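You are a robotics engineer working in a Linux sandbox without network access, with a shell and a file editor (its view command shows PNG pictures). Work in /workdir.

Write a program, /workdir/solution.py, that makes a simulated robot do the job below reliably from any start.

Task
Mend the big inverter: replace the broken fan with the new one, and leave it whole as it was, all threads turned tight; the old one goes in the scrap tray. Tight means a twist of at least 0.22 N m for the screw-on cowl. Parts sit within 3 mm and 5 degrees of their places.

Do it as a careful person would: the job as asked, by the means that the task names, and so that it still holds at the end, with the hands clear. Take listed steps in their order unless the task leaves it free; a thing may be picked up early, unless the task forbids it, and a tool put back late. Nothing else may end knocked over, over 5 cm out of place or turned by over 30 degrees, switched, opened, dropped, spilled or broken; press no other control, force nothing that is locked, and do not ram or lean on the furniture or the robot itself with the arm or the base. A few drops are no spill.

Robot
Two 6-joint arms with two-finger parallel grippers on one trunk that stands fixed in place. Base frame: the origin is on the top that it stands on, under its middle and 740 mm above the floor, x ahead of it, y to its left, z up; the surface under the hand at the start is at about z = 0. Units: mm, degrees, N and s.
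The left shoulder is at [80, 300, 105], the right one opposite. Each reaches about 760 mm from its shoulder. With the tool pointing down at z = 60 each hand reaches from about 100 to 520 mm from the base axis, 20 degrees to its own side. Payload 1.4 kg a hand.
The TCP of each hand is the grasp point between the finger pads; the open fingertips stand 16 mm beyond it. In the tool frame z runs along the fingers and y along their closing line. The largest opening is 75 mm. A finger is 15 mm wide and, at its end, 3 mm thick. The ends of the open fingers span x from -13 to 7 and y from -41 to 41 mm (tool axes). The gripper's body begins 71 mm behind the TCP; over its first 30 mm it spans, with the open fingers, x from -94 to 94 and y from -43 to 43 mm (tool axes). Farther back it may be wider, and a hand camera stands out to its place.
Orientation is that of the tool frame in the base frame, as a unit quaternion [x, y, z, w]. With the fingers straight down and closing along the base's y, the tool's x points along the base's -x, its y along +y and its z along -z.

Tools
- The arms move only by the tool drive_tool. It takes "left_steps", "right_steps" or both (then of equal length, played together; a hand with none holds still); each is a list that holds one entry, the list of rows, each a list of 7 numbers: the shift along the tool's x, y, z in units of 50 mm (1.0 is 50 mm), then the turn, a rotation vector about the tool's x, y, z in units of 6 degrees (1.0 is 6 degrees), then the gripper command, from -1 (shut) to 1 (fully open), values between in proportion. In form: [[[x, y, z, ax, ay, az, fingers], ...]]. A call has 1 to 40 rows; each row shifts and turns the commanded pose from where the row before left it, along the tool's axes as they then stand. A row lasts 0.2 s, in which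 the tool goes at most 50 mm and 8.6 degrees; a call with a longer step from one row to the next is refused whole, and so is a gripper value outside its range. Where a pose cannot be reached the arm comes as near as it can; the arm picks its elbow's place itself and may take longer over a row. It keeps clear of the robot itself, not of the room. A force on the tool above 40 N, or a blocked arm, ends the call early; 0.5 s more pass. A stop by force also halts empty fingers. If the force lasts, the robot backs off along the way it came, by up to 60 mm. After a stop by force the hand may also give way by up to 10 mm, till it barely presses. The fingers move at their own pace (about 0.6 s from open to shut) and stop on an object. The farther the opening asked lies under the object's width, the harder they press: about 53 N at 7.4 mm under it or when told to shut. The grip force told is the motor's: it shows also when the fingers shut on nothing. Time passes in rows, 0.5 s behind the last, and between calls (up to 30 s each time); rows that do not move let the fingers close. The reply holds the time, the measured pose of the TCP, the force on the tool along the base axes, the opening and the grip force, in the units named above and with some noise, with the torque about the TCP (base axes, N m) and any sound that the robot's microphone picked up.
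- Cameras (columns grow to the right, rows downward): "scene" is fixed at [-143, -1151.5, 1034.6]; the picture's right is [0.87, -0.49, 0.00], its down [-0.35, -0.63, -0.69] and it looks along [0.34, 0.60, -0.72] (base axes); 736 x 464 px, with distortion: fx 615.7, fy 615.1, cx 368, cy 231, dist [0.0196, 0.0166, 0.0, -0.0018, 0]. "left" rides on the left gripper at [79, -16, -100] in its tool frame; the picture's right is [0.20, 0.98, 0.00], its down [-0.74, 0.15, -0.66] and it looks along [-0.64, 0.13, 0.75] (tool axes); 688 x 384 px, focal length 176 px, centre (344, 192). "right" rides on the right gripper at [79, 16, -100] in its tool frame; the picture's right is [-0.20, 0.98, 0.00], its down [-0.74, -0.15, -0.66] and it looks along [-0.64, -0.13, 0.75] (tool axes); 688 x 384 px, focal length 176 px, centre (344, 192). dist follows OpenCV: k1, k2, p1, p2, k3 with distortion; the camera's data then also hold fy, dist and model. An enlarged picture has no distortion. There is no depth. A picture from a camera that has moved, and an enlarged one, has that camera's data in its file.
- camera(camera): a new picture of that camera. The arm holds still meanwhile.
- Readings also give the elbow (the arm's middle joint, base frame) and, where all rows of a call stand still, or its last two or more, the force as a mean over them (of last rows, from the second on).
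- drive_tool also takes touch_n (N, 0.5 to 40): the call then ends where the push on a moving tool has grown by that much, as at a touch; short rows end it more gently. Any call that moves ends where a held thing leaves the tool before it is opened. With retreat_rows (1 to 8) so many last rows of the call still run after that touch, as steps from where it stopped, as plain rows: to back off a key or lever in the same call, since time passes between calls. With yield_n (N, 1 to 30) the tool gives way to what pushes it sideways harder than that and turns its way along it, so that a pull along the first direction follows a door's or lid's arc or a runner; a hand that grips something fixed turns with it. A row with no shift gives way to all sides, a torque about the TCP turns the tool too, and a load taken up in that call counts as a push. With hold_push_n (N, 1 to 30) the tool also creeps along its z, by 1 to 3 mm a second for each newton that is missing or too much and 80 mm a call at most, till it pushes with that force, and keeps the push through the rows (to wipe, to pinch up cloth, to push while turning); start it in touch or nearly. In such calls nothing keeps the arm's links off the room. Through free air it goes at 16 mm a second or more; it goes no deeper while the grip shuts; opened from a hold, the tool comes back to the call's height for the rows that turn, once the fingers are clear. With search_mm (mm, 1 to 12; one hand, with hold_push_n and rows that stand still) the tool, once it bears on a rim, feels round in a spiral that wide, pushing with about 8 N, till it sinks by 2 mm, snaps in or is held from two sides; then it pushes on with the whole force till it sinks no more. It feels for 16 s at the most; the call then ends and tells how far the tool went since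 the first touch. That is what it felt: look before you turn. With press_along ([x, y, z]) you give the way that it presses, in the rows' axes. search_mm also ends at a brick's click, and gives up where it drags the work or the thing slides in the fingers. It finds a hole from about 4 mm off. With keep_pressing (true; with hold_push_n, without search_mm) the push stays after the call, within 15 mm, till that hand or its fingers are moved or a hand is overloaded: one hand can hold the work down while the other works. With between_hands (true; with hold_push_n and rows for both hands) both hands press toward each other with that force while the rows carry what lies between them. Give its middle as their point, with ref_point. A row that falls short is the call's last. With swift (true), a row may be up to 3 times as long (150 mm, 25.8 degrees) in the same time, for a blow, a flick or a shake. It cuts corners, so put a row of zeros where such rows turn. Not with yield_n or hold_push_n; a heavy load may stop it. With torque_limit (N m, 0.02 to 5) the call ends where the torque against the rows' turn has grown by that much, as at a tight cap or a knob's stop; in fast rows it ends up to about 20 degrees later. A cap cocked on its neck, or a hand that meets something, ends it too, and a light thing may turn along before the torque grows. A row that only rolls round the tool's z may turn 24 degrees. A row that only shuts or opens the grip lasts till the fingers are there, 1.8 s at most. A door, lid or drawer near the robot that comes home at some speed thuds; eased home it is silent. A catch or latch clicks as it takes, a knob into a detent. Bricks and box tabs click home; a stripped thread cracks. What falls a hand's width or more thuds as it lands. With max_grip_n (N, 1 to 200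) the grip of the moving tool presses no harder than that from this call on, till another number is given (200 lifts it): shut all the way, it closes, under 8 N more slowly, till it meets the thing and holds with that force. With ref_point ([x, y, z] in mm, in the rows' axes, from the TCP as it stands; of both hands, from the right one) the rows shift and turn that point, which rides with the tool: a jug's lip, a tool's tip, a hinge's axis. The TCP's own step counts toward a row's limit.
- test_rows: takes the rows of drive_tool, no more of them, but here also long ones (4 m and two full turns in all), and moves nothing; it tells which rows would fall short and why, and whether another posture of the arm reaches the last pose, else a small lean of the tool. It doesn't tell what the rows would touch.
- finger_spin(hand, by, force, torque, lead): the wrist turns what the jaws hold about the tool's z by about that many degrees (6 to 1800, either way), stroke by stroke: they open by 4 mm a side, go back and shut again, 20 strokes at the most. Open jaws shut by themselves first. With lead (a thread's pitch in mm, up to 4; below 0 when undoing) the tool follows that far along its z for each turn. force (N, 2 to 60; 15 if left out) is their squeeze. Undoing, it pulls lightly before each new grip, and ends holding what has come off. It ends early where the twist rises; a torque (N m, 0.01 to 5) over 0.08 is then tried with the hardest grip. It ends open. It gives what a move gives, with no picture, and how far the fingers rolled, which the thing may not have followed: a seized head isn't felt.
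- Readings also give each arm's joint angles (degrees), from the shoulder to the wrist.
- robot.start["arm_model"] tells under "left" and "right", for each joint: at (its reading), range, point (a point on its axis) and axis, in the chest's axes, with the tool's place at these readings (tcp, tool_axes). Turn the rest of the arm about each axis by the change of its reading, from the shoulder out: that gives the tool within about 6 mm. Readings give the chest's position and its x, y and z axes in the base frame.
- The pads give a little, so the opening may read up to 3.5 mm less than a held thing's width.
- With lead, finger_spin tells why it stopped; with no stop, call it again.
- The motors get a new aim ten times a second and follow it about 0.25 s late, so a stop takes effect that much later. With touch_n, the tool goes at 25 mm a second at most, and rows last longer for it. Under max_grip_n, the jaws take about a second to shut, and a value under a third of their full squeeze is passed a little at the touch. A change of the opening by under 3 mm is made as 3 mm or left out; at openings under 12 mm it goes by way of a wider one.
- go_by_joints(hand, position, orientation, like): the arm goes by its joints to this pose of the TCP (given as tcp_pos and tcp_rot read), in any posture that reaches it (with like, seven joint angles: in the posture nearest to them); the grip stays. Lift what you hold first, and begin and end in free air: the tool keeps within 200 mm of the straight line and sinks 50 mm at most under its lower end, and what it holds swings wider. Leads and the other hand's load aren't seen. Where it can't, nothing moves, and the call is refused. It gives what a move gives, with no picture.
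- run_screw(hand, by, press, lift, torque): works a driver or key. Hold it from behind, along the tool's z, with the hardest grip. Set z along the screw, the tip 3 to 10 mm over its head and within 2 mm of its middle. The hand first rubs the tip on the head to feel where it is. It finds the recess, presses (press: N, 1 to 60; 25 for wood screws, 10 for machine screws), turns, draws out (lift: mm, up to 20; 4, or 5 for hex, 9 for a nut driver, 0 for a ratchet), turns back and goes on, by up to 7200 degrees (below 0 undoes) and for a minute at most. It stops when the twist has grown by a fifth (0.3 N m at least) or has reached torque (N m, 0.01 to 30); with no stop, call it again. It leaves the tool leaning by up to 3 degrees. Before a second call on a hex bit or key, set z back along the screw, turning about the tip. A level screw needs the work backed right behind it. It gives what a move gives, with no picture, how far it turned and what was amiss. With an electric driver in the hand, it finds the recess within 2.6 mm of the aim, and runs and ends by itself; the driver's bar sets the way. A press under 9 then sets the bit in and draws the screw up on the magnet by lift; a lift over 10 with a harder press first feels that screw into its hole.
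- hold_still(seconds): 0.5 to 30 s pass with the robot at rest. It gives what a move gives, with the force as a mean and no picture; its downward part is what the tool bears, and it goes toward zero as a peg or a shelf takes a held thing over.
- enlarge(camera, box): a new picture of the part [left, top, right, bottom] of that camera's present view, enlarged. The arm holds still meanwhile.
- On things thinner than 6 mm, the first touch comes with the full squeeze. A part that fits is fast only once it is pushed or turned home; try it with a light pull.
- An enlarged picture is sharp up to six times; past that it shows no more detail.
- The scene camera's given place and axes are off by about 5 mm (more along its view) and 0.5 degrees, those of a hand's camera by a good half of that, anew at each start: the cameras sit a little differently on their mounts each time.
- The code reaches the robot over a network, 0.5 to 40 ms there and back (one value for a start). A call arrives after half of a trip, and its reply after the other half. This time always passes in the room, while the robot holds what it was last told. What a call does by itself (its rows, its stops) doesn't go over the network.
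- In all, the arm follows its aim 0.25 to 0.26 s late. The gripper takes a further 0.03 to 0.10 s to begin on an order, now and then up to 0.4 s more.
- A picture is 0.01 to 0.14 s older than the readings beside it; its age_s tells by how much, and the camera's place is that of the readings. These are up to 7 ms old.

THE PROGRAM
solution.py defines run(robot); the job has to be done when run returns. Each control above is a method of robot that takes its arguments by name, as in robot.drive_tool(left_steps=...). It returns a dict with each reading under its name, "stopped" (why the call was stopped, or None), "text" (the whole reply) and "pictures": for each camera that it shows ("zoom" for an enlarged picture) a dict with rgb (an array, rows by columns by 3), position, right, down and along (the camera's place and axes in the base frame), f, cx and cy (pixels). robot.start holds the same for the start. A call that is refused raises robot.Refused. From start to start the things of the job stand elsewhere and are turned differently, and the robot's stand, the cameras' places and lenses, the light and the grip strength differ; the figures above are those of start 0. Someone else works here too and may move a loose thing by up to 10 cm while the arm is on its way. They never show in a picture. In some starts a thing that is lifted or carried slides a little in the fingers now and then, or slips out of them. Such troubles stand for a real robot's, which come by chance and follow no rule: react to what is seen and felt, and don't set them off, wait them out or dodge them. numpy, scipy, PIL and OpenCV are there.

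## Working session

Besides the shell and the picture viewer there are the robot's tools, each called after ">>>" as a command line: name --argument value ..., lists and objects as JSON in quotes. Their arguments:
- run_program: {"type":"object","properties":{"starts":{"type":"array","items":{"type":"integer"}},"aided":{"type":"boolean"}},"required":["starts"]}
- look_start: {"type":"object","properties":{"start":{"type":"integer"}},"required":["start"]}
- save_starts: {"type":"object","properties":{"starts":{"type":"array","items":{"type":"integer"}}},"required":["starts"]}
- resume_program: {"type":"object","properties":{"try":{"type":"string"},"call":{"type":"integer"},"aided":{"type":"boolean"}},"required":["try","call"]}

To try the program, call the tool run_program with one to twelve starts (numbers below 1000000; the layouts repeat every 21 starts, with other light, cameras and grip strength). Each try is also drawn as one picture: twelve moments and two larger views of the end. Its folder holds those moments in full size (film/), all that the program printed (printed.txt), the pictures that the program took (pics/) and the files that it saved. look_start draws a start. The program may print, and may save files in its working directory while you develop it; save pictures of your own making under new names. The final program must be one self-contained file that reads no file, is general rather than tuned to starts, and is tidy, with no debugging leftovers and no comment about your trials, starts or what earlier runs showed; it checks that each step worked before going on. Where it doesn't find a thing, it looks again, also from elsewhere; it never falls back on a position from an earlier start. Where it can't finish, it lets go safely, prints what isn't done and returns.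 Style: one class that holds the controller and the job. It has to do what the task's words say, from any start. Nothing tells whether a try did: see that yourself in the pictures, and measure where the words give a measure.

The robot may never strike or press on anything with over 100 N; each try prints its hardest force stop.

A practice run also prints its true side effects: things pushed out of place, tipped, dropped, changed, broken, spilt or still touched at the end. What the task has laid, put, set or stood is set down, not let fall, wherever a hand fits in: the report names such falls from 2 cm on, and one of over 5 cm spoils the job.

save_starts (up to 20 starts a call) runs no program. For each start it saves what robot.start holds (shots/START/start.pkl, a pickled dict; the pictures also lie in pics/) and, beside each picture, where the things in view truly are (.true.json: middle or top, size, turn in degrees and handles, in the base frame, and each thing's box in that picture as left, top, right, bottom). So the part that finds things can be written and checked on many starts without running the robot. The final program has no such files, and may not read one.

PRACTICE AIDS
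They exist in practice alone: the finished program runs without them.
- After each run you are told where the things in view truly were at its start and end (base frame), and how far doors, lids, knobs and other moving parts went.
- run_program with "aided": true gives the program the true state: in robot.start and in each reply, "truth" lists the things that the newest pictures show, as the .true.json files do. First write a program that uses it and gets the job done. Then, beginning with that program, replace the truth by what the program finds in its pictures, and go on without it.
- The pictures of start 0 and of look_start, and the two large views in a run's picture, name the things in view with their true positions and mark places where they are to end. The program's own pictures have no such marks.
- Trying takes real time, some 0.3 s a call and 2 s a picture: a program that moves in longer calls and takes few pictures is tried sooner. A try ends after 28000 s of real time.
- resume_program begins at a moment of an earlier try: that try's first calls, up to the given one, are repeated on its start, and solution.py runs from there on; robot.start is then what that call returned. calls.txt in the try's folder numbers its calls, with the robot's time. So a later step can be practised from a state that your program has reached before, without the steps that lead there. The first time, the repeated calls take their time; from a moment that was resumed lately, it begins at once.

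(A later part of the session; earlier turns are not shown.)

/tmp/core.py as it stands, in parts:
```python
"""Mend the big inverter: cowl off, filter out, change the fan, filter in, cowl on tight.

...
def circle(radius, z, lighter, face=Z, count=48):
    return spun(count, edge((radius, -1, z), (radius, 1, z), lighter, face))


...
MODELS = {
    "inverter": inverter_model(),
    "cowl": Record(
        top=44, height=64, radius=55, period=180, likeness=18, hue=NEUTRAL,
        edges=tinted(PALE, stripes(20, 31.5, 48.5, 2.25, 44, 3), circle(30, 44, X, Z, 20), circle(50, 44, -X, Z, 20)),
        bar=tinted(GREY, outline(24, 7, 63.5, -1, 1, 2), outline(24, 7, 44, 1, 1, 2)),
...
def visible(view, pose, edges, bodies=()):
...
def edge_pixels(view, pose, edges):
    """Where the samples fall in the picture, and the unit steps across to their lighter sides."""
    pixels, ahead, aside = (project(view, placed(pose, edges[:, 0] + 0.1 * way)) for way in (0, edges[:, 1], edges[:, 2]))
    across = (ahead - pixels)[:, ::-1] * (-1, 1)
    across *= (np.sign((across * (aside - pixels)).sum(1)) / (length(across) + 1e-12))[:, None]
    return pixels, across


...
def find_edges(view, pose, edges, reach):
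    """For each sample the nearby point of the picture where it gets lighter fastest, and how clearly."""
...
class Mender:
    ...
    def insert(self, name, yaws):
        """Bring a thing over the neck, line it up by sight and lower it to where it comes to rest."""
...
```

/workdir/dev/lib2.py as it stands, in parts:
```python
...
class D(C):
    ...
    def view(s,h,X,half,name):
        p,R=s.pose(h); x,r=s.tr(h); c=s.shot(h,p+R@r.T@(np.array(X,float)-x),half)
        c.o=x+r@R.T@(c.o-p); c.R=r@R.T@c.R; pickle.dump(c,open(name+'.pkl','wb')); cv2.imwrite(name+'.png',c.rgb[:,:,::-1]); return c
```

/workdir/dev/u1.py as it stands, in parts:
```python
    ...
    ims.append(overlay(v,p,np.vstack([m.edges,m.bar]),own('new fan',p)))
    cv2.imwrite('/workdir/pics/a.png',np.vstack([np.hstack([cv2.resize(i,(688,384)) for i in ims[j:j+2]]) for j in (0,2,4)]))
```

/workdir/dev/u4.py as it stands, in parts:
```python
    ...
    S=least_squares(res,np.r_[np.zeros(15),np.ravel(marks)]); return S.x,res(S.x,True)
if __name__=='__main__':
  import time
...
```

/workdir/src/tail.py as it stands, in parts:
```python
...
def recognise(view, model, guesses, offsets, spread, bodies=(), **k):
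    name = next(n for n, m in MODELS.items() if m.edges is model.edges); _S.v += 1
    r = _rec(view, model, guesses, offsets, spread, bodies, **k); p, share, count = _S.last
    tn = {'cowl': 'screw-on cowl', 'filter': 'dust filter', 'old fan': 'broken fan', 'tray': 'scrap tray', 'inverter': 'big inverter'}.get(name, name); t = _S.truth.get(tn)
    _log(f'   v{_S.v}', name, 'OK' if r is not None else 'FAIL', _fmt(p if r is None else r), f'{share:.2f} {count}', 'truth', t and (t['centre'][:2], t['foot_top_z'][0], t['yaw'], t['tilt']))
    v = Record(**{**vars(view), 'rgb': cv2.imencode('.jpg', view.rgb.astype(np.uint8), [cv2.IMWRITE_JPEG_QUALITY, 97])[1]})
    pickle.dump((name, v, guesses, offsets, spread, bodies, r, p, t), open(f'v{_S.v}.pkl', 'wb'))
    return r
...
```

```bash
cd /workdir/runs/019_start8; grep -v '    d[0-9]' log.txt | cut -c1-220 | head -230
```

```text
[0] STEP survey real 0s
[2] travel left <275.0 300.0 215.0 y0.0 l22.0>
[4] travel right <275.0 -300.0 215.0 y0.0 l22.0>
[6] search cowl (86)
[6]  scan left cowl (86) None
[8]      v1 cowl FAIL <366.0 154.0 86.0 y0.0 l0.0> 0.00 0 truth ([252.0, -197.0], 86.0, -77.0, 0)
[9]      v2 cowl FAIL <360.2 33.8 86.8 y-0.7 l1.3> 0.06 7 truth ([252.0, -197.0], 86.0, -77.0, 0)
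[10]      v3 cowl FAIL <352.0 -2.0 86.0 y13.8 l0.0> 0.00 0 truth ([252.0, -197.0], 86.0, -77.0, 0)
[10]   = False
[10]  scan None cowl (86) None
[12]      v4 cowl OK <249.2 -195.4 90.1 y102.7 l0.2> 0.97 155 truth ([252.0, -197.0], 86.0, -77.0, 0)
[12]   = True
[12] calibrate right cowl
[13]  travel right <227.4 -207.5 218.0 y28.9 l20.0>
[18]     v5 cowl OK <258.5 -212.1 78.8 y-75.5 l4.1> 0.85 132 truth ([252.0, -197.0], 86.0, -77.0, 0)
[18]     errors [  0.   -0.1  -0.1  -3.5  -1.8   0.7 -15.   -5.7   1.7  -0.1   0.   -0.3  -0.   -0.    0. ] tips None rms [0.0, 0.0, 0.0, 0.01, 0.01, 0.0] <259.0 -197.4 86.0 y-75.5 l0.0>
[18]  travel right <259.0 -197.4 192.0 y77.3 l20.0>
[23]     v6 cowl FAIL <255.0 -193.4 86.0 y-75.5 l0.0> 0.00 0 truth ([252.0, -197.0], 86.0, -77.0, 0)
[23]  travel right <259.0 -197.4 192.0 y-22.7 l20.0>
[25]     v7 cowl OK <257.3 -203.3 85.2 y-76.1 l0.3> 0.65 98 truth ([252.0, -197.0], 86.0, -77.0, 0)
[25]     errors [ -0.   -0.3  -0.1  -3.4  -1.7   0.9 -14.7  -5.6   0.8   5.4   1.8  -3.3  -0.1   0.1  -0. ] tips [-5.7 -2.  13.2] rms [0.03, 0.06, 0.1, 0.09, 0.02, 0.29] <252.2 -199.1 86.0 y-76.0 l0.0>
[25]  travel right <195.8 -177.9 200.0 y12.7 l20.0>
[29]     v8 cowl OK <252.5 -198.6 86.2 y-75.8 l0.2> 0.80 111 truth ([252.0, -197.0], 86.0, -77.0, 0)
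[29]     errors [  0.   -0.3  -0.1  -3.4  -1.8   1.  -14.3  -5.9   1.    5.5   2.   -3.2   0.    0.1   0. ] tips [-5.7 -2.  13.2] rms [0.08, 0.13, 0.09, 0.09, 0.1, 0.26] <252.1 -199.3 86.0 y-76.1 l0.0>
[29]  travel right <279.3 -218.9 190.0 y37.7 l20.0>
[33]     v9 cowl OK <251.4 -199.3 86.2 y-75.9 l0.3> 0.75 115 truth ([252.0, -197.0], 86.0, -77.0, 0)
[33]     errors [ -0.   -0.3  -0.2  -3.3  -1.7   1.1 -14.7  -5.9   0.1   5.2   2.1  -3.3   0.1   0.2   0. ] tips [-5.7 -2.  13.2] rms [0.16, 0.16, 0.1, 0.09, 0.09, 0.23] <251.9 -199.4 86.0 y-76.1 l0.0>
[33]  travel right <251.9 -199.4 195.0 y57.7 l28.0>
[37]     v10 cowl OK <252.3 -198.7 85.6 y-76.0 l0.3> 0.71 105 truth ([252.0, -197.0], 86.0, -77.0, 0)
[37]     errors [  0.   -0.2  -0.2  -3.5  -1.6   1.2 -15.2  -5.7   0.7   5.1   2.   -3.4   0.1   0.3   0. ] tips [-5.7 -2.  13.2] rms [0.17, 0.24, 0.19, 0.09, 0.1, 0.21] <252.1 -199.1 86.0 y-76.3 l0.0>
[37] travel right <252.1 -199.1 215.0 y28.9 l20.0>
[41]    v11 inverter OK <252.0 -199.4 0.6 y-76.8 l0.1> 0.98 47 truth ([243.0, -153.0], 0.0, -78.0, 0)
[41] search tray
[41]  scan right tray (0) None
[43]      v12 tray OK <444.6 -468.2 0.3 y53.7 l0.3> 0.65 55 truth ([435.0, -467.0], 0.0, -127.0, 0)
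[43]   = True
[43] search new fan
[43]  scan right new fan (0) None
[45]      v13 new fan OK <459.7 67.2 -1.7 y107.2 l0.2> 0.69 33 truth ([460.0, 61.0], 0.0, -74.0, 0)
[45]   = True
[45] PRINT Done: find the parts.
[45] STEP remove_cowl real 54s
[45] grip_cowl 1
[46]  travel right <248.8 -199.9 182.9 y13.7 l20.0>
[49]  look right cowl (-3 0 3)
[50]      v14 cowl OK <252.3 -199.3 85.7 y-76.2 l0.1> 0.82 119 truth ([252.0, -197.0], 86.0, -77.0, 0)
[50]   = True
[51]  lower right <248.9 -200.0 153.6 y13.8 l20.1>
[52]   = 1.37
[53]  clasp right cowl <-0.0 -3.4 64.9 y90.0 l20.0>
[54] twist 59.79
[55]  = .
[56] grip_cowl 1
[59]  look right cowl (-3 0 3)
[60]      v15 cowl OK <251.7 -198.6 86.1 y144.6 l0.1> 0.88 121 truth ([252.0, -197.0], 86.0, -18.0, 0)
[60]   = True
[62]  clasp right cowl <-3.4 0.0 64.9 y0.0 l20.0>
[63] twist 110.64
[64]  = .
[65] grip_cowl 1
[67]  look right cowl (-3 0 3)
[68]      v16 cowl OK <251.9 -198.7 87.0 y-107.7 l0.1> 0.84 103 truth ([252.0, -197.0], 87.0, 72.0, 0)
[68]   = True
[71]  clasp right cowl <-0.0 3.4 64.9 y-90.0 l20.0>
[72] twist 91.92
[73]  = .
[74] grip_cowl 1
[77]  look right cowl (-3 0 3)
[78]      v17 cowl OK <251.9 -199.0 87.8 y-35.0 l0.2> 0.77 105 truth ([252.0, -197.0], 88.0, 162.0, 0)
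[78]   = True
[80]  clasp right cowl <3.4 0.0 64.9 y-180.0 l20.0>
[81] twist 109.89
[82]  = .
[83] grip_cowl 1
[85]  look right cowl (-3 0 3)
[86]      v18 cowl OK <251.7 -198.8 88.6 y71.9 l0.1> 0.77 93 truth ([252.0, -197.0], 88.0, -109.0, 0)
[86]   = True
[87]  clasp right cowl <-0.0 -3.4 64.9 y90.0 l20.0>
[88] twist 92.67
[89]  = .
[90] grip_cowl 1
[92]  look right cowl (-3 0 3)
[93]      v19 cowl OK <251.9 -199.3 89.2 y143.0 l0.2> 0.88 121 truth ([252.0, -197.0], 89.0, -20.0, 0)
[93]   = True
[94]  clasp right cowl <-3.4 0.0 64.9 y0.0 l20.0>
[95] twist 111.05
[96]  = .
[97] grip_cowl 1
[99]  look right cowl (-3 0 3)
[100]      v20 cowl OK <252.0 -198.9 89.8 y71.8 l0.2> 0.84 98 truth ([252.0, -197.0], 90.0, 71.0, 0)
[100]   = True
[102]  clasp right cowl <-0.0 3.4 64.9 y-90.0 l20.0>
[103] twist 92.36
[104]  = .
[106] grip_cowl 1
[108]  look right cowl (-3 0 3)
[109]      v21 cowl OK <251.9 -198.9 90.6 y-35.9 l0.2> 0.81 110 truth ([252.0, -197.0], 91.0, 161.0, 0)
[109]   = True
[112]  clasp right cowl <3.4 0.0 64.9 y-180.0 l20.0>
[113] twist 110.61
[114]  = .
[116] grip_cowl 1
[118]  look right cowl (-3 0 3)
[119]      v22 cowl OK <251.8 -198.6 91.3 y-106.8 l0.1> 0.79 92 truth ([252.0, -197.0], 91.0, -108.0, 0)
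[119]   = True
[120]  clasp right cowl <-0.0 -3.4 64.9 y90.0 l20.0>
[121] twist 91.38
[122]  = .
[124] check_load right
[126]     v23 cowl OK <253.4 -200.6 131.9 y-18.3 l0.9> 0.70 73 truth ([253.0, -200.0], 131.0, -19.0, 1)
[126] set_down right .
[126]  travel right <227.1 -422.8 90.1 y-30.9 l20.1>
[129]  check_load right
[131]      v24 cowl OK <230.3 -426.1 25.8 y-120.6 l0.2> 0.85 88 truth ([230.0, -424.0], 24.0, -121.0, 1)
[131]  put right <230.0 -424.4 0.0 y-120.0 l0.0>
[131]   lower right <227.1 -422.8 65.2 y-30.7 l20.4> 12
[133]    = 0.84
[135]   look right cowl
[136]       v25 cowl OK <229.5 -425.2 1.2 y59.4 l0.3> 0.84 126 truth ([229.0, -422.0], 0.0, -121.0, 0)
[136]    = True
[136] PRINT Done: take the cowl off.
[136] STEP remove_filter real 230s
[136] inspect filter
[136]  travel right <252.0 -199.5 157.0 y27.6 l12.0>
[138]  look right inverter
[139]      v26 inverter OK <253.9 -199.9 0.5 y-76.5 l0.0> 0.80 90 truth ([243.0, -153.0], 0.0, -78.0, 0)
[139]   = True
[139]  look right filter (0 4)
[140]      v27 filter OK <253.2 -200.3 85.7 y-76.8 l0.2> 0.87 125 truth ([252.0, -197.0], 85.0, -78.0, 0)
[140]   = True
[140]  = <0.2 -0.8 85.2 y-0.3 l0.2>
[140] fetch filter .
[140]  plan filter .
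[140]   = (right <0.9 -1.5 39.8 y120.0 l10.0> None)
[141]  travel right <252.0 -201.4 157.6 y43.2 l9.8>
[142]  look right filter
[143]      v28 filter OK <252.0 -199.0 85.9 y-76.4 l0.2> 0.85 119 truth ([252.0, -197.0], 85.0, -78.0, 0)
[143]   = True
[145]  lower right <250.8 -200.2 128.7 y43.6 l9.8>
[146]   = -0.26
[147]  clasp right filter <0.9 -1.5 39.8 y120.0 l10.0>
[150]  check_load right
[152]      v29 filter OK <256.7 -197.9 122.1 y-77.5 l0.9> 0.83 92 truth ([257.0, -197.0], 120.0, -78.0, 1)
[152] set_down right .
[152]  travel right <428.6 -125.8 64.5 y31.0 l10.2>
[155]  check_load right
[157]      v30 filter OK <432.6 -126.1 24.1 y-90.4 l0.4> 0.89 98 truth ([433.0, -127.0], 22.0, -91.0, 0)
[157]  put right <430.0 -124.9 0.0 y-90.0 l0.0>
[159]   lower right <428.6 -125.9 39.4 y30.9 l10.1> 12
[161]    = 1.43
[163]   look right filter
[164]       v31 filter OK <430.4 -124.6 1.8 y-90.0 l0.2> 0.88 122 truth ([431.0, -125.0], 0.0, -91.0, 0)
[164]    = True
[164] PRINT Done: take the filter out.
[164] STEP scrap_old_fan real 267s
[164] inspect old fan
[164]  travel right <254.0 -200.0 150.0 y27.3 l12.0>
[167]  look right inverter
[168]      v32 inverter OK <253.6 -198.2 0.1 y-77.0 l0.2> 0.80 139 truth ([243.0, -153.0], 0.0, -78.0, 0)
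[168]   = True
[168]  look right old fan (0 4)
[169]      v33 old fan OK <252.5 -198.3 55.9 y-76.7 l0.1> 0.93 74 truth ([252.0, -197.0], 55.0, -78.0, 0)
[169]   = True
[169]  = <-0.1 -1.0 55.8 y0.3 l0.1>
[169] fetch old fan .
[169]  plan old fan .
[169]   = (right <-0.0 -1.7 45.3 y90.0 l10.0> None)
[170]  travel right <250.7 -198.7 133.3 y13.3 l10.1>
[172]  look right old fan
[173]      v34 old fan OK <252.8 -198.5 56.1 y-76.6 l0.1> 0.94 74 truth ([252.0, -197.0], 55.0, -78.0, 0)
[173]   = True
[174]  lower right <251.0 -199.0 104.4 y13.3 l10.1>
[175]   = 0.24
[180]  clasp right old fan <-0.0 -1.7 45.3 y90.0 l10.0>
[183]  check_load right
[185]      v35 old fan FAIL <246.5 -198.0 113.1 y-75.9 l6.6> 0.50 36 truth ([252.0, -197.0], 111.0, -78.0, 0)
[185] travel right <442.6 -467.2 95.6 y-5.5 l9.7>
[188] check_load right
[190]     v36 old fan FAIL <441.0 -467.5 46.4 y-95.7 l5.9> 0.51 35 truth ([443.0, -468.0], 43.0, -97.0, 1)
[190] look right tray
[191]     v37 tray OK <440.5 -470.9 2.9 y53.7 l0.3> 0.75 40 truth ([435.0, -467.0], 0.0, -127.0, 0)
[191]  = True
[191] put right <440.5 -470.9 6.9 y-96.3 l0.3>
[192]  lower right <438.2 -469.7 53.1 y-5.6 l10.1> 12
[193]   = -0.17
[195]  look right old fan
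[196]      v38 old fan OK <438.7 -470.9 6.8 y-96.3 l0.3> 0.90 85 truth ([437.0, -470.0], 4.0, -97.0, 0)
[196]   = True
[196] PRINT Done: scrap the old fan.
[196] STEP fit_new_fan real 310s
[196] insert new fan ((0 0) (180 0))
[196]  fetch new fan .
[196]   plan new fan ((<253.5 -198.2 57.1 y-77.0 l0.2> 0) (<253.5 -198.2 57.1 y103.0 l0.2> 0))
[196]    = (right <-0.0 -5.0 44.2 y90.0 l30.0> None)
[197]   travel right <454.7 65.8 74.5 y17.3 l30.2>
[203]   look right new fan
[204]       v39 new fan OK <460.4 62.8 2.6 y-72.4 l0.9> 0.75 65 truth ([460.0, 61.0], 0.0, -74.0, 0)
[204]    = True
[206]   lower right <455.2 60.8 49.7 y17.4 l30.8>
[207]    = 0.62
[210]   clasp right new fan <-0.0 -5.0 44.2 y90.0 l30.0>
[213]   check_load right
[215]       v40 new fan FAIL <465.7 66.4 54.0 y-70.4 l1.8> 0.58 40 truth ([462.0, 62.0], 54.0, -73.0, 1)
[215]  travel right <248.9 -199.2 151.1 y13.2 l30.2>
[217]  check_load right
[219]      v41 new fan OK <253.3 -199.6 105.6 y-76.9 l1.3> 0.80 56 truth ([251.0, -198.0], 104.0, -78.0, 1)
[219]  look right inverter
[220]      v42 inverter OK <254.5 -198.8 1.0 y-77.2 l0.3> 0.75 79 truth ([243.0, -153.0], 0.0, -78.0, 0)
[220]   = True
[225]  lower right <250.2 -199.5 101.4 y13.0 l29.8> 4 4
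[226]   = -0.44
[226]  = right
[230] inspect new fan
[230]  travel right <254.2 -198.8 150.0 y27.5 l12.0>
[233]  look right inverter
[234]      v43 inverter OK <252.6 -197.8 -0.2 y-76.3 l0.3> 0.79 138 truth ([243.0, -153.0], 0.0, -78.0, 0)
[234]   = True
[234]  look right new fan (0 4)
[235]      v44 new fan FAIL <259.1 -190.1 57.0 y-77.5 l0.1> 0.32 17 truth ([252.0, -197.0], 55.0, -78.0, 0)
[235]   = False
[235]  travel right <254.2 -198.8 150.0 y67.5 l12.0>
[237]  look right inverter
[238]      v45 inverter OK <252.5 -197.2 0.1 y-76.4 l0.3> 0.80 149 truth ([243.0, -153.0], 0.0, -78.0, 0)
[238]   = True
[238]  look right new fan (0 4)
[239]      v46 new fan OK <250.9 -200.3 62.6 y13.3 l0.0> 0.64 58 truth ([252.0, -197.0], 55.0, -78.0, 0)
[239]   = True
[239]  = <2.3 -2.3 62.5 y89.7 l0.4>
[239] PRINT Setback: the new fan does not sit in its place.
[239] insert new fan ((0 0) (180 0))
```

```bash
cd /workdir; cat > dev/ov.py <<'E'
import sys, pickle, cv2, numpy as np
sys.path.insert(0,'/tmp')
import core
from core import *
import __main__; __main__.Record=Record
TN={'cowl': 'screw-on cowl', 'filter': 'dust filter', 'old fan': 'broken fan', 'tray': 'scrap tray', 'inverter': 'big inverter'}
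def load(run,n):
    import glob
    d=glob.glob(f'/workdir/runs/{int(run):03d}_*')[0]
    name,v,guesses,offsets,spread,bodies,r,p,t=pickle.load(open(f'{d}/v{n}.pkl','rb'))
    v.rgb=cv2.imdecode(v.rgb,1).astype(np.float32)
    return Record(name=name,view=v,guesses=guesses,offsets=offsets,spread=spread,bodies=bodies,r=r,p=p,t=t)
def draw(view,pose,edges,bodies,img=None,k=1,col=None):
    if img is None: img=cv2.resize(view.rgb.astype(np.uint8),None,fx=k,fy=k,interpolation=cv2.INTER_CUBIC)
    e=visible(view,pose,edges,bodies)
    if len(e)==0: return img
    px,ac=edge_pixels(view,pose,e); f,ac,cl=find_edges(view,pose,e,2)
    good=(abs(((f-px)*ac).sum(1))<1.2)&(cl>0.1)
    for p,g,a in zip(px,good,ac):
        c=col or ((0,255,0) if g else (255,0,255)); q=((p+.5)*k-.5)
        cv2.circle(img,tuple(np.round(q*16).astype(int).tolist()),20,c,-1,cv2.LINE_AA,4)
    return img
def cov(s,pose): return [(pose,part,-0.8) for part in MODELS[s.name].solids]+list(s.bodies)
def save(imgs,cols=2,path='/workdir/pics/a.png'):
    h=max(i.shape[0] for i in imgs); w=max(i.shape[1] for i in imgs); rows=-(-len(imgs)//cols)
    M=np.zeros((rows*h,cols*w,3),np.uint8)
    for i,im in enumerate(imgs): M[i//cols*h:i//cols*h+im.shape[0],i%cols*w:i%cols*w+im.shape[1]]=im
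    cv2.imwrite(path,M[...,::-1])
if __name__=='__main__':
    imgs=[]
    for a in sys.argv[1:]:
        raw=a.endswith('r'); a=a.rstrip('r'); run,n=a.split(':'); s=load(run,n); pose=s.p if s.r is None else s.r; m=MODELS[s.name]
        im=s.view.rgb.astype(np.uint8).copy()
        if not raw:
            im=draw(s.view,pose,m.edges,cov(s,pose))
            if m.bar is not None: im=draw(s.view,pose,m.bar,cov(s,pose),im,col=(255,255,0))
        cv2.putText(im,a+' '+s.name,(5,15),0,.5,(255,255,255),1); imgs.append(im)
    save(imgs)
E
python3 dev/ov.py 19:15 19:16 19:35 19:40 19:44 19:46
```

```text
(no output)
```

View /workdir/pics/a.png

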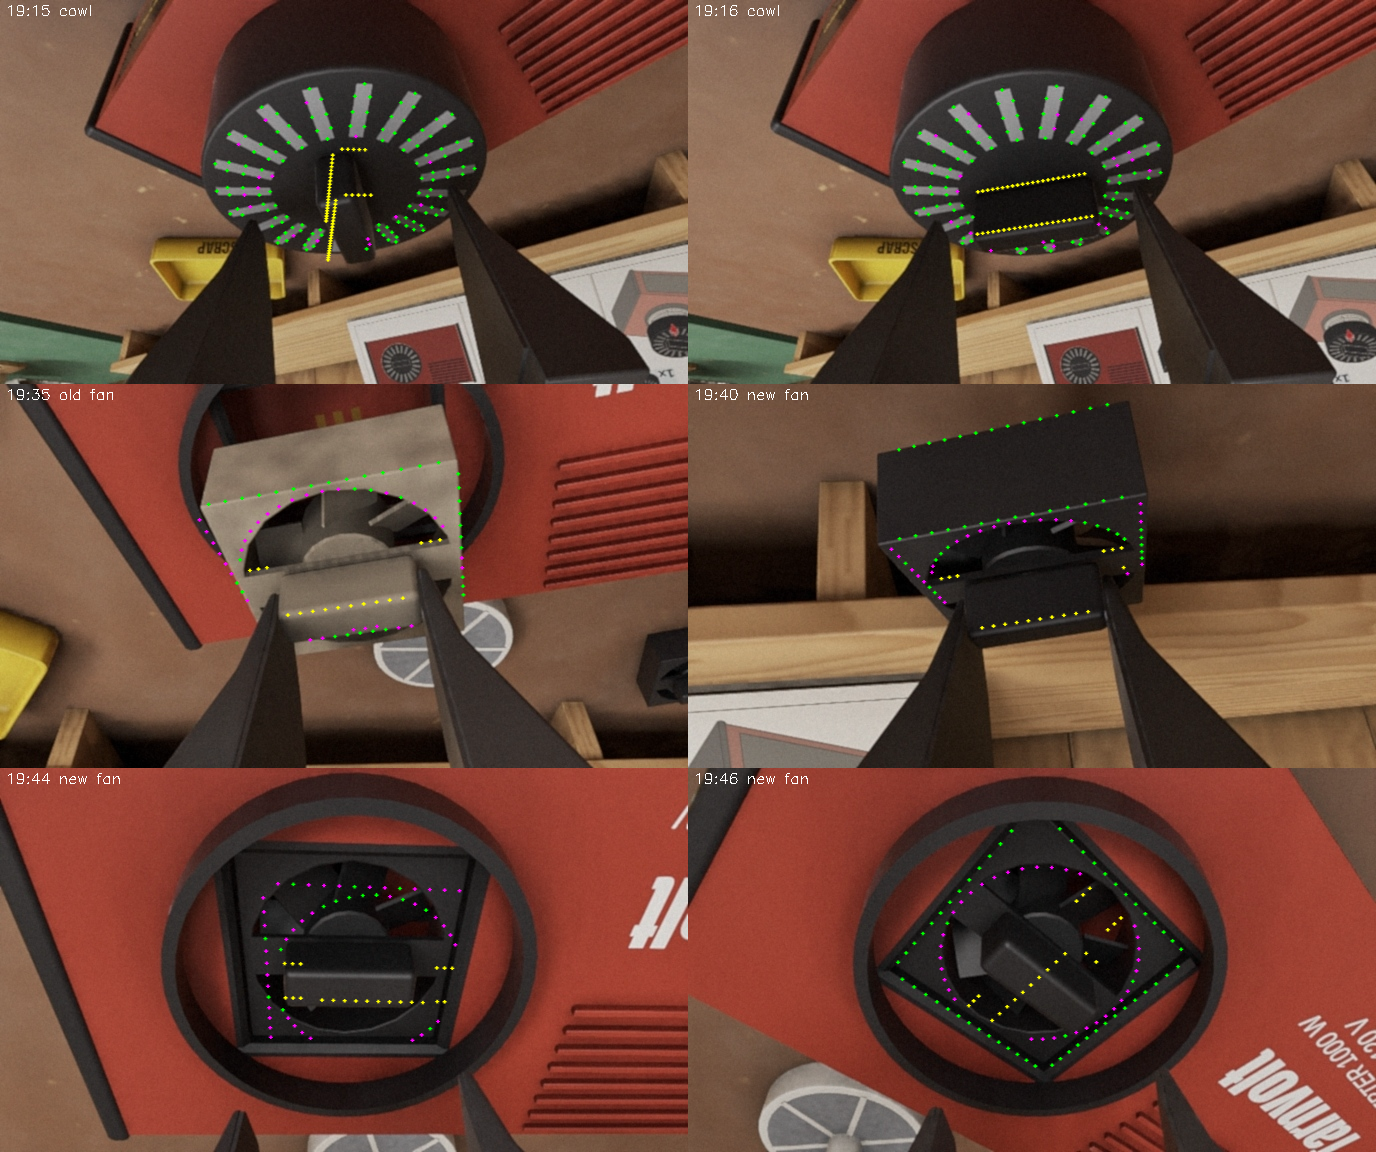

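```bash
cd /workdir; python3 dev/ov.py 19:6 19:7 19:12 19:13 19:39 19:41; grep -v '    d[0-9]' runs/019_start8/log.txt | cut -c1-220 | sed -n '231,300p' | grep -v '^\[[0-9]*\] *=' | head -50
```

```text
[239]  fetch new fan .
[239]   plan new fan ((<252.6 -197.5 57.1 y-76.4 l0.3> 0) (<252.6 -197.5 57.1 y103.6 l0.3> 0))
[240]   travel right <249.3 -200.7 140.0 y13.3 l10.0>
[243]   look right new fan
[244]       v47 new fan OK <250.1 -198.5 62.4 y-166.8 l0.1> 0.68 61 truth ([252.0, -197.0], 55.0, -78.0, 0)
[246]   lower right <248.4 -198.8 110.8 y13.3 l9.9>
[253]   clasp right new fan <-1.7 0.0 45.3 y0.0 l10.0>
[255] PRINT Setback: the fingers missed the new fan.
[255] insert new fan ((0 0) (180 0))
[255]  fetch new fan .
[255]   plan new fan ((<252.6 -197.5 57.1 y-76.4 l0.3> 0) (<252.6 -197.5 57.1 y103.6 l0.3> 0))
[256]   travel right <248.4 -198.8 139.8 y13.3 l9.9>
[259]   look right new fan
[260]       v48 new fan OK <249.8 -199.2 62.6 y-166.7 l0.2> 0.66 60 truth ([252.0, -197.0], 55.0, -78.0, 0)
[262]   lower right <248.3 -199.6 110.9 y13.3 l9.8>
[268]   clasp right new fan <-1.7 0.0 45.3 y0.0 l10.0>
[270] PRINT Setback: the fingers missed the new fan.
[270] PRINT Not done: fit the new fan, put the filter back, screw the cowl on tight.
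[270] travel right <275.0 -300.0 215.0 y0.0 l22.0>
```

View /workdir/pics/a.png

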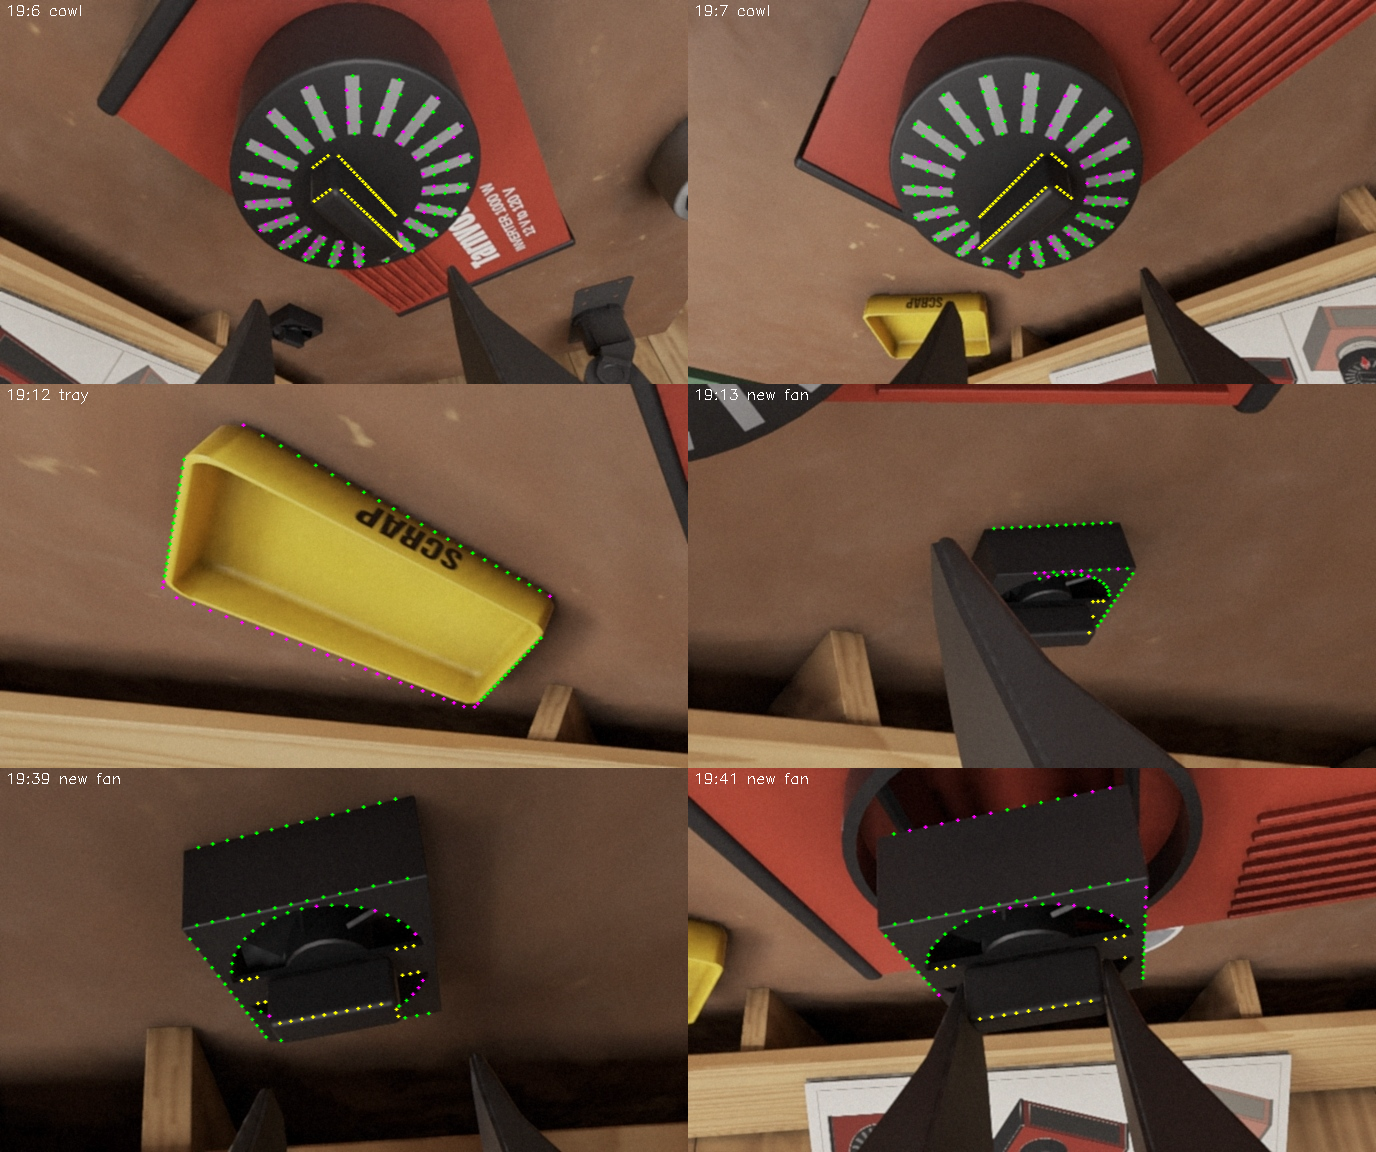

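```bash
cd /workdir/runs/019_start8; awk -F'[][]' '($2>=46 && $2<=64) || ($2>=103 && $2<=106)|| ($2>=121 && $2<=135) || ($2>=219 && $2<=231)' log.txt | cut -c1-230; tail -3 calls.txt | cut -c1-200; ls -la --time-style=full-iso v1.pkl v48.pkl log.txt film.png
```

```text
[46]     d1 <251.8 -198.7 214.5 y28.8 l19.9> e [-0.  -0.  -0.4 -0.2 -0.  -0.3] F [-0.5, -0.6, -1.8] Tz 0.04 o 75.1  
[46]  travel right <248.8 -199.9 182.9 y13.7 l20.0>
[47]      d4 <249.2 -199.4 214.2 y14.0 l19.6> e [ 0.4  0.5 -0.2 -0.2  0.4  0.3] F [1.7, 0.0, 0.4] Tz 0.02 o 75.1  
[48]      d3 <244.6 -202.7 182.2 y13.3 l18.5> e [-4.1 -2.9 -0.2 -1.   1.2 -0.6] F [3.1, 0.5, 1.3] Tz 0.02 o 75.1  
[49]      d1 <249.8 -199.9 182.1 y13.1 l20.4> e [ 1.3 -0.6 -0.9  0.1 -0.3 -0.8] F [3.2, 2.0, 2.9] Tz 0.0 o 75.1  
[49]  look right cowl (-3 0 3)
[50]      v14 cowl OK <252.3 -199.3 85.7 y-76.2 l0.1> 0.82 119 truth ([252.0, -197.0], 86.0, -77.0, 0)
[50]   = True
[51]     d1 <249.6 -199.8 177.3 y13.3 l20.4> e [ 0.3  1.   0.6  0.  -0.4 -0.1] F [2.2, 1.5, 2.5] Tz -0.03 o 75.1  
[51]  lower right <248.9 -200.0 153.6 y13.8 l20.1>
[52]      d8 <249.0 -199.9 154.9 y13.7 l20.6> e [ 0.4 -0.4  1.3  0.1 -0.5 -0.2] F [2.2, 1.7, 2.8] Tz -0.03 o 75.1  
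[52]   = 1.37
[53]     d1 <248.9 -199.5 151.5 y13.8 l20.2> e [-0.2  1.   1.   0.  -0.2  0.1] F [1.1, 0.5, 2.6] Tz -0.06 o 75.1  
[53]  clasp right cowl <-0.0 -3.4 64.9 y90.0 l20.0>
[54]      d1 <249.0 -199.4 151.1 y13.9 l20.0> e [ 0.2  0.5  0.6 -0.2 -0.1  0.1] F [0.8, 1.8, 0.7] Tz -0.08 o 47.3  
[54] twist 59.79
[55]     d10 <251.2 -201.1 151.3 y72.4 l20.0> e [ 0.4  0.9  0.2 -0.1 -0.2 -1.4] F [-3.3, -1.9, 0.5] Tz -0.1 o 47.3  
[55]  = .
[56]    d1 <253.1 -200.7 150.7 y74.0 l20.1> e [ 2.3  1.4 -0.4  0.2 -0.2  0.2] F [-2.6, -0.8, -3.2] Tz -0.05 o 75.1  
[56] grip_cowl 1
[57]     d1 <253.1 -200.7 150.7 y74.0 l20.1> e [ 2.3  1.4 -0.4  0.2 -0.2  0.2] F [-3.5, 0.2, -2.7] Tz -0.06 o 75.1  
[58]     d25 <250.6 -195.4 152.7 y-16.1 l19.8> e [ 1.4  3.4 -0.5  0.6  0.   1.8] F [-0.6, -1.4, -2.4] Tz 0.07 o 75.1  
[59]     d1 <249.7 -197.3 152.6 y-18.1 l20.1> e [ 0.6  0.9 -0.5  0.  -0.2 -0.4] F [1.5, -0.5, -1.3] Tz 0.01 o 75.1  
[59]  look right cowl (-3 0 3)
[60]      v15 cowl OK <251.7 -198.6 86.1 y144.6 l0.1> 0.88 121 truth ([252.0, -197.0], 86.0, -18.0, 0)
[60]   = True
[61]     d3 <248.2 -197.5 151.3 y-34.7 l19.9> e [-0.9 -0.9  0.2  0.1  0.1  0.7] F [-1.7, -2.8, -2.5] Tz 0.03 o 75.1  
[62]     d1 <248.8 -196.2 151.6 y-36.4 l20.0> e [-0.2  0.4  0.6 -0.  -0.1 -1. ] F [-2.6, -2.4, -3.5] Tz 0.06 o 75.1  
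[62]  clasp right cowl <-3.4 0.0 64.9 y0.0 l20.0>
[63]      d1 <249.0 -196.7 151.3 y-36.8 l20.2> e [ 0.  -0.1  0.4 -0.2 -0.2 -1.4] F [-2.3, -1.6, 0.3] Tz -0.01 o 13.3  
[63] twist 110.64
[64]     d19 <250.9 -201.9 152.4 y72.2 l19.5> e [ 0.6 -0.6  0.5 -0.5 -0.3 -3.3] F [-2.5, -0.5, 0.6] Tz -0.11 o 13.3  
[64]  = .
[103]      d1 <248.0 -197.0 154.8 y-18.6 l20.1> e [-0.8  0.5  0.2 -0.2 -0.1 -0.4] F [1.4, -1.7, 2.2] Tz 0.01 o 47.3  
[103] twist 92.36
[104]     d16 <250.1 -201.6 155.4 y71.0 l19.6> e [-0.3 -0.1 -0.  -0.4 -0.3 -3.3] F [1.7, -1.9, 0.4] Tz -0.16 o 47.3  
[104]  = .
[105]    d7 <250.4 -202.6 155.8 y71.9 l19.5> e [  0.2  -0.9 -13.6  -0.1   0.1   0.8] F [1.6, 1.4, 1.1] Tz -0.05 o 47.3 STOP stopped in row 3 (right hand): the force on the tool changed by as much as was asked; the  
[106]    d1 <250.7 -202.5 155.7 y72.1 l19.6> e [-0.   0.7 -0.1 -0.  -0.2  0.5] F [2.9, 0.6, 2.6] Tz -0.05 o 75.1  
[106] grip_cowl 1
[121]      d1 <248.6 -197.7 156.6 y-17.5 l20.1> e [ 0.5 -1.3  0.4 -0.1 -0.2 -1.1] F [0.3, 2.9, 0.7] Tz 0.04 o 47.3  
[121] twist 91.38
[122]     d16 <251.2 -202.9 157.5 y72.0 l20.2> e [ 1.4  0.1  0.4  0.3 -0.4 -2.8] F [-2.9, 0.9, 0.0] Tz -0.03 o 47.3  
[122]  = .
[123]    d8 <251.2 -203.0 170.0 y71.6 l20.4> e [ 0.  -0.4 -1.6 -0.1 -0.3 -0.6] F [-0.9, 0.6, -3.9] Tz 0.06 o 47.3  
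[124]    d4 <252.3 -203.5 196.5 y71.2 l20.7> e [ 1.1 -0.6 -1.6 -0.  -0.6 -0.7] F [-1.8, -0.8, -5.2] Tz 0.04 o 47.3  
[124] check_load right
[125]     d1 <251.4 -203.8 197.0 y71.1 l20.5> e [ 0.2 -0.8 -1.1 -0.1 -0.4 -0.6] F [-3.0, -0.8, -4.9] Tz 0.05 o 47.3  
[126]     v23 cowl OK <253.4 -200.6 131.9 y-18.3 l0.9> 0.70 73 truth ([253.0, -200.0], 131.0, -19.0, 1)
[126] set_down right .
[126]  travel right <227.1 -422.8 90.1 y-30.9 l20.1>
[127]      d19 <220.8 -421.3 197.5 y-31.1 l19.9> e [-6.4  1.4  0.7 -0.   0.3 -0.4] F [-1.2, 1.5, -4.0] Tz 0.01 o 47.3  
[128]      d1 <224.9 -423.8 197.0 y-31.8 l19.9> e [-1.4  0.4  0.1  0.1  0.2 -0.4] F [-2.2, 0.2, -3.6] Tz 0.05 o 47.3  
[129]      d8 <225.6 -423.0 90.7 y-31.5 l19.5> e [-1.4  0.1  0.8  0.3  0.5 -0.4] F [0.7, -2.4, 0.5] Tz 0.04 o 47.3  
[129]  check_load right
[130]      d1 <227.7 -424.5 91.0 y-31.3 l20.2> e [ 0.7 -1.5  0.9 -0.  -0.1 -0.3] F [-0.4, -1.9, 1.3] Tz 0.05 o 47.3  
[131]      v24 cowl OK <230.3 -426.1 25.8 y-120.6 l0.2> 0.85 88 truth ([230.0, -424.0], 24.0, -121.0, 1)
[131]  put right <230.0 -424.4 0.0 y-120.0 l0.0>
[131]   lower right <227.1 -422.8 65.2 y-30.7 l20.4> 12
[132]       d13 <227.0 -424.0 66.3 y-31.3 l20.1> e [ 0.  -1.  13.2  0.1  0.3 -0.7] F [-2.3, 1.4, 0.1] Tz -0.01 o 47.3 STOP stopped in row 11 (right hand): the force on the tool changed by as much as was asked; the 
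[133]       d5 <226.8 -424.0 66.0 y-31.4 l20.0> e [-0.4 -1.5 13.  -0.1  0.5 -0.7] F [-2.9, 2.3, 1.1] Tz -0.06 o 47.3 STOP stopped in row 3 (right hand): the force on the tool changed by as much as was asked; the  
[133]    = 0.84
[134]      d1 <227.1 -423.7 65.9 y-31.3 l20.0> e [ 0.4  0.5 -0.1  0.1 -0.   0.3] F [-2.3, 0.4, -1.1] Tz -0.06 o 63.2  
[135]      d6 <228.7 -424.8 99.7 y-31.3 l20.1> e [ 1.5 -1.3 -1.3 -0.  -0.1  0. ] F [1.7, 1.1, -2.7] Tz -0.03 o 63.2  
[135]   look right cowl
[219]      v41 new fan OK <253.3 -199.6 105.6 y-76.9 l1.3> 0.80 56 truth ([251.0, -198.0], 104.0, -78.0, 1)
[219]  look right inverter
[220]      v42 inverter OK <254.5 -198.8 1.0 y-77.2 l0.3> 0.75 79 truth ([243.0, -153.0], 0.0, -78.0, 0)
[220]   = True
[221]     d1 <249.2 -200.7 143.1 y12.8 l29.6> e [-1.1 -1.1  0.8 -0.1  0.1 -0.3] F [1.3, 2.6, 2.2] Tz -0.06 o 35.0  
[222]     d1 <250.7 -199.2 142.4 y12.8 l29.8> e [ 0.5  0.3  0.1  0.1  0.  -0.1] F [-0.6, 1.4, 1.4] Tz -0.05 o 35.0  
[223]     d2 <250.3 -200.0 134.3 y13.3 l29.6> e [ 0.1 -0.4 -0.  -0.1  0.2  0.2] F [1.1, 2.4, 1.7] Tz -0.04 o 35.0  
[224]     d1 <250.7 -199.1 134.2 y13.2 l29.8> e [ 0.5  0.5 -0.2  0.2  0.1  0.3] F [2.1, 0.8, 1.8] Tz -0.02 o 35.0  
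[225]     d1 <250.1 -199.4 134.5 y13.2 l30.0> e [-0.4  0.9  0.1  0.3 -0.2  0.6] F [2.1, 0.1, 2.1] Tz 0.01 o 35.0  
[225]  lower right <250.2 -199.5 101.4 y13.0 l29.8> 4 4
[226]      d13 <250.1 -198.7 100.9 y13.4 l30.2> e [ 0.1  0.7  3.5  0.2 -0.4  0.4] F [-2.9, -2.1, 0.2] Tz -0.02 o 35.0 STOP stopped in row 13 (right hand): the force on the tool changed by as much as was asked; the 
[226]   = -0.44
[226]  = right
[227]    d9 <249.3 -199.6 96.0 y13.5 l30.7> e [-0.5 -1.4 -5.   0.1 -0.5  0. ] F [-9.3, -2.2, 26.5] Tz -0.19 o 35.0  ['heard: snap']
[228]    d9 <249.9 -199.0 100.2 y13.6 l30.0> e [ 0.3  1.1  4.4 -0.3  0.6 -0.1] F [-3.3, -2.3, -9.3] Tz 0.03 o 35.0  
[229]    d1 <251.1 -198.3 102.1 y13.5 l30.3> e [ 1.5  0.2  1.7  0.3 -0.1 -0.2] F [-2.2, -1.7, -2.3] Tz -0.03 o 51.0  
[230]    d6 <255.7 -197.1 145.4 y12.9 l31.6> e [ 4.6  1.4  2.9  0.8 -1.2 -0.4] F [-2.5, -0.4, -2.5] Tz -0.07 o 51.0  
[230] inspect new fan
[230]  travel right <254.2 -198.8 150.0 y27.5 l12.0>
[231]      d1 <258.6 -196.8 152.2 y12.3 l32.3> e [ 2.9  0.4  2.   0.5 -0.5 -0.3] F [-1.5, 0.0, -2.1] Tz -0.06 o 51.0  
272 335.5 s drive_tool
273 336.5 s drive_tool
274 337.2 s drive_tool
-rw-r--r-- 1 agent agent 1626349 1970-01-01 00:00:00.000000000 +0000 film.png
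-rw-r--r-- 1 agent agent   39101 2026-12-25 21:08:03.668511838 +0000 log.txt
-rw-r--r-- 1 agent agent  121273 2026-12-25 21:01:30.813503527 +0000 v1.pkl
-rw-r--r-- 1 agent agent  119197 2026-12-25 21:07:49.920592315 +0000 v48.pkl
```

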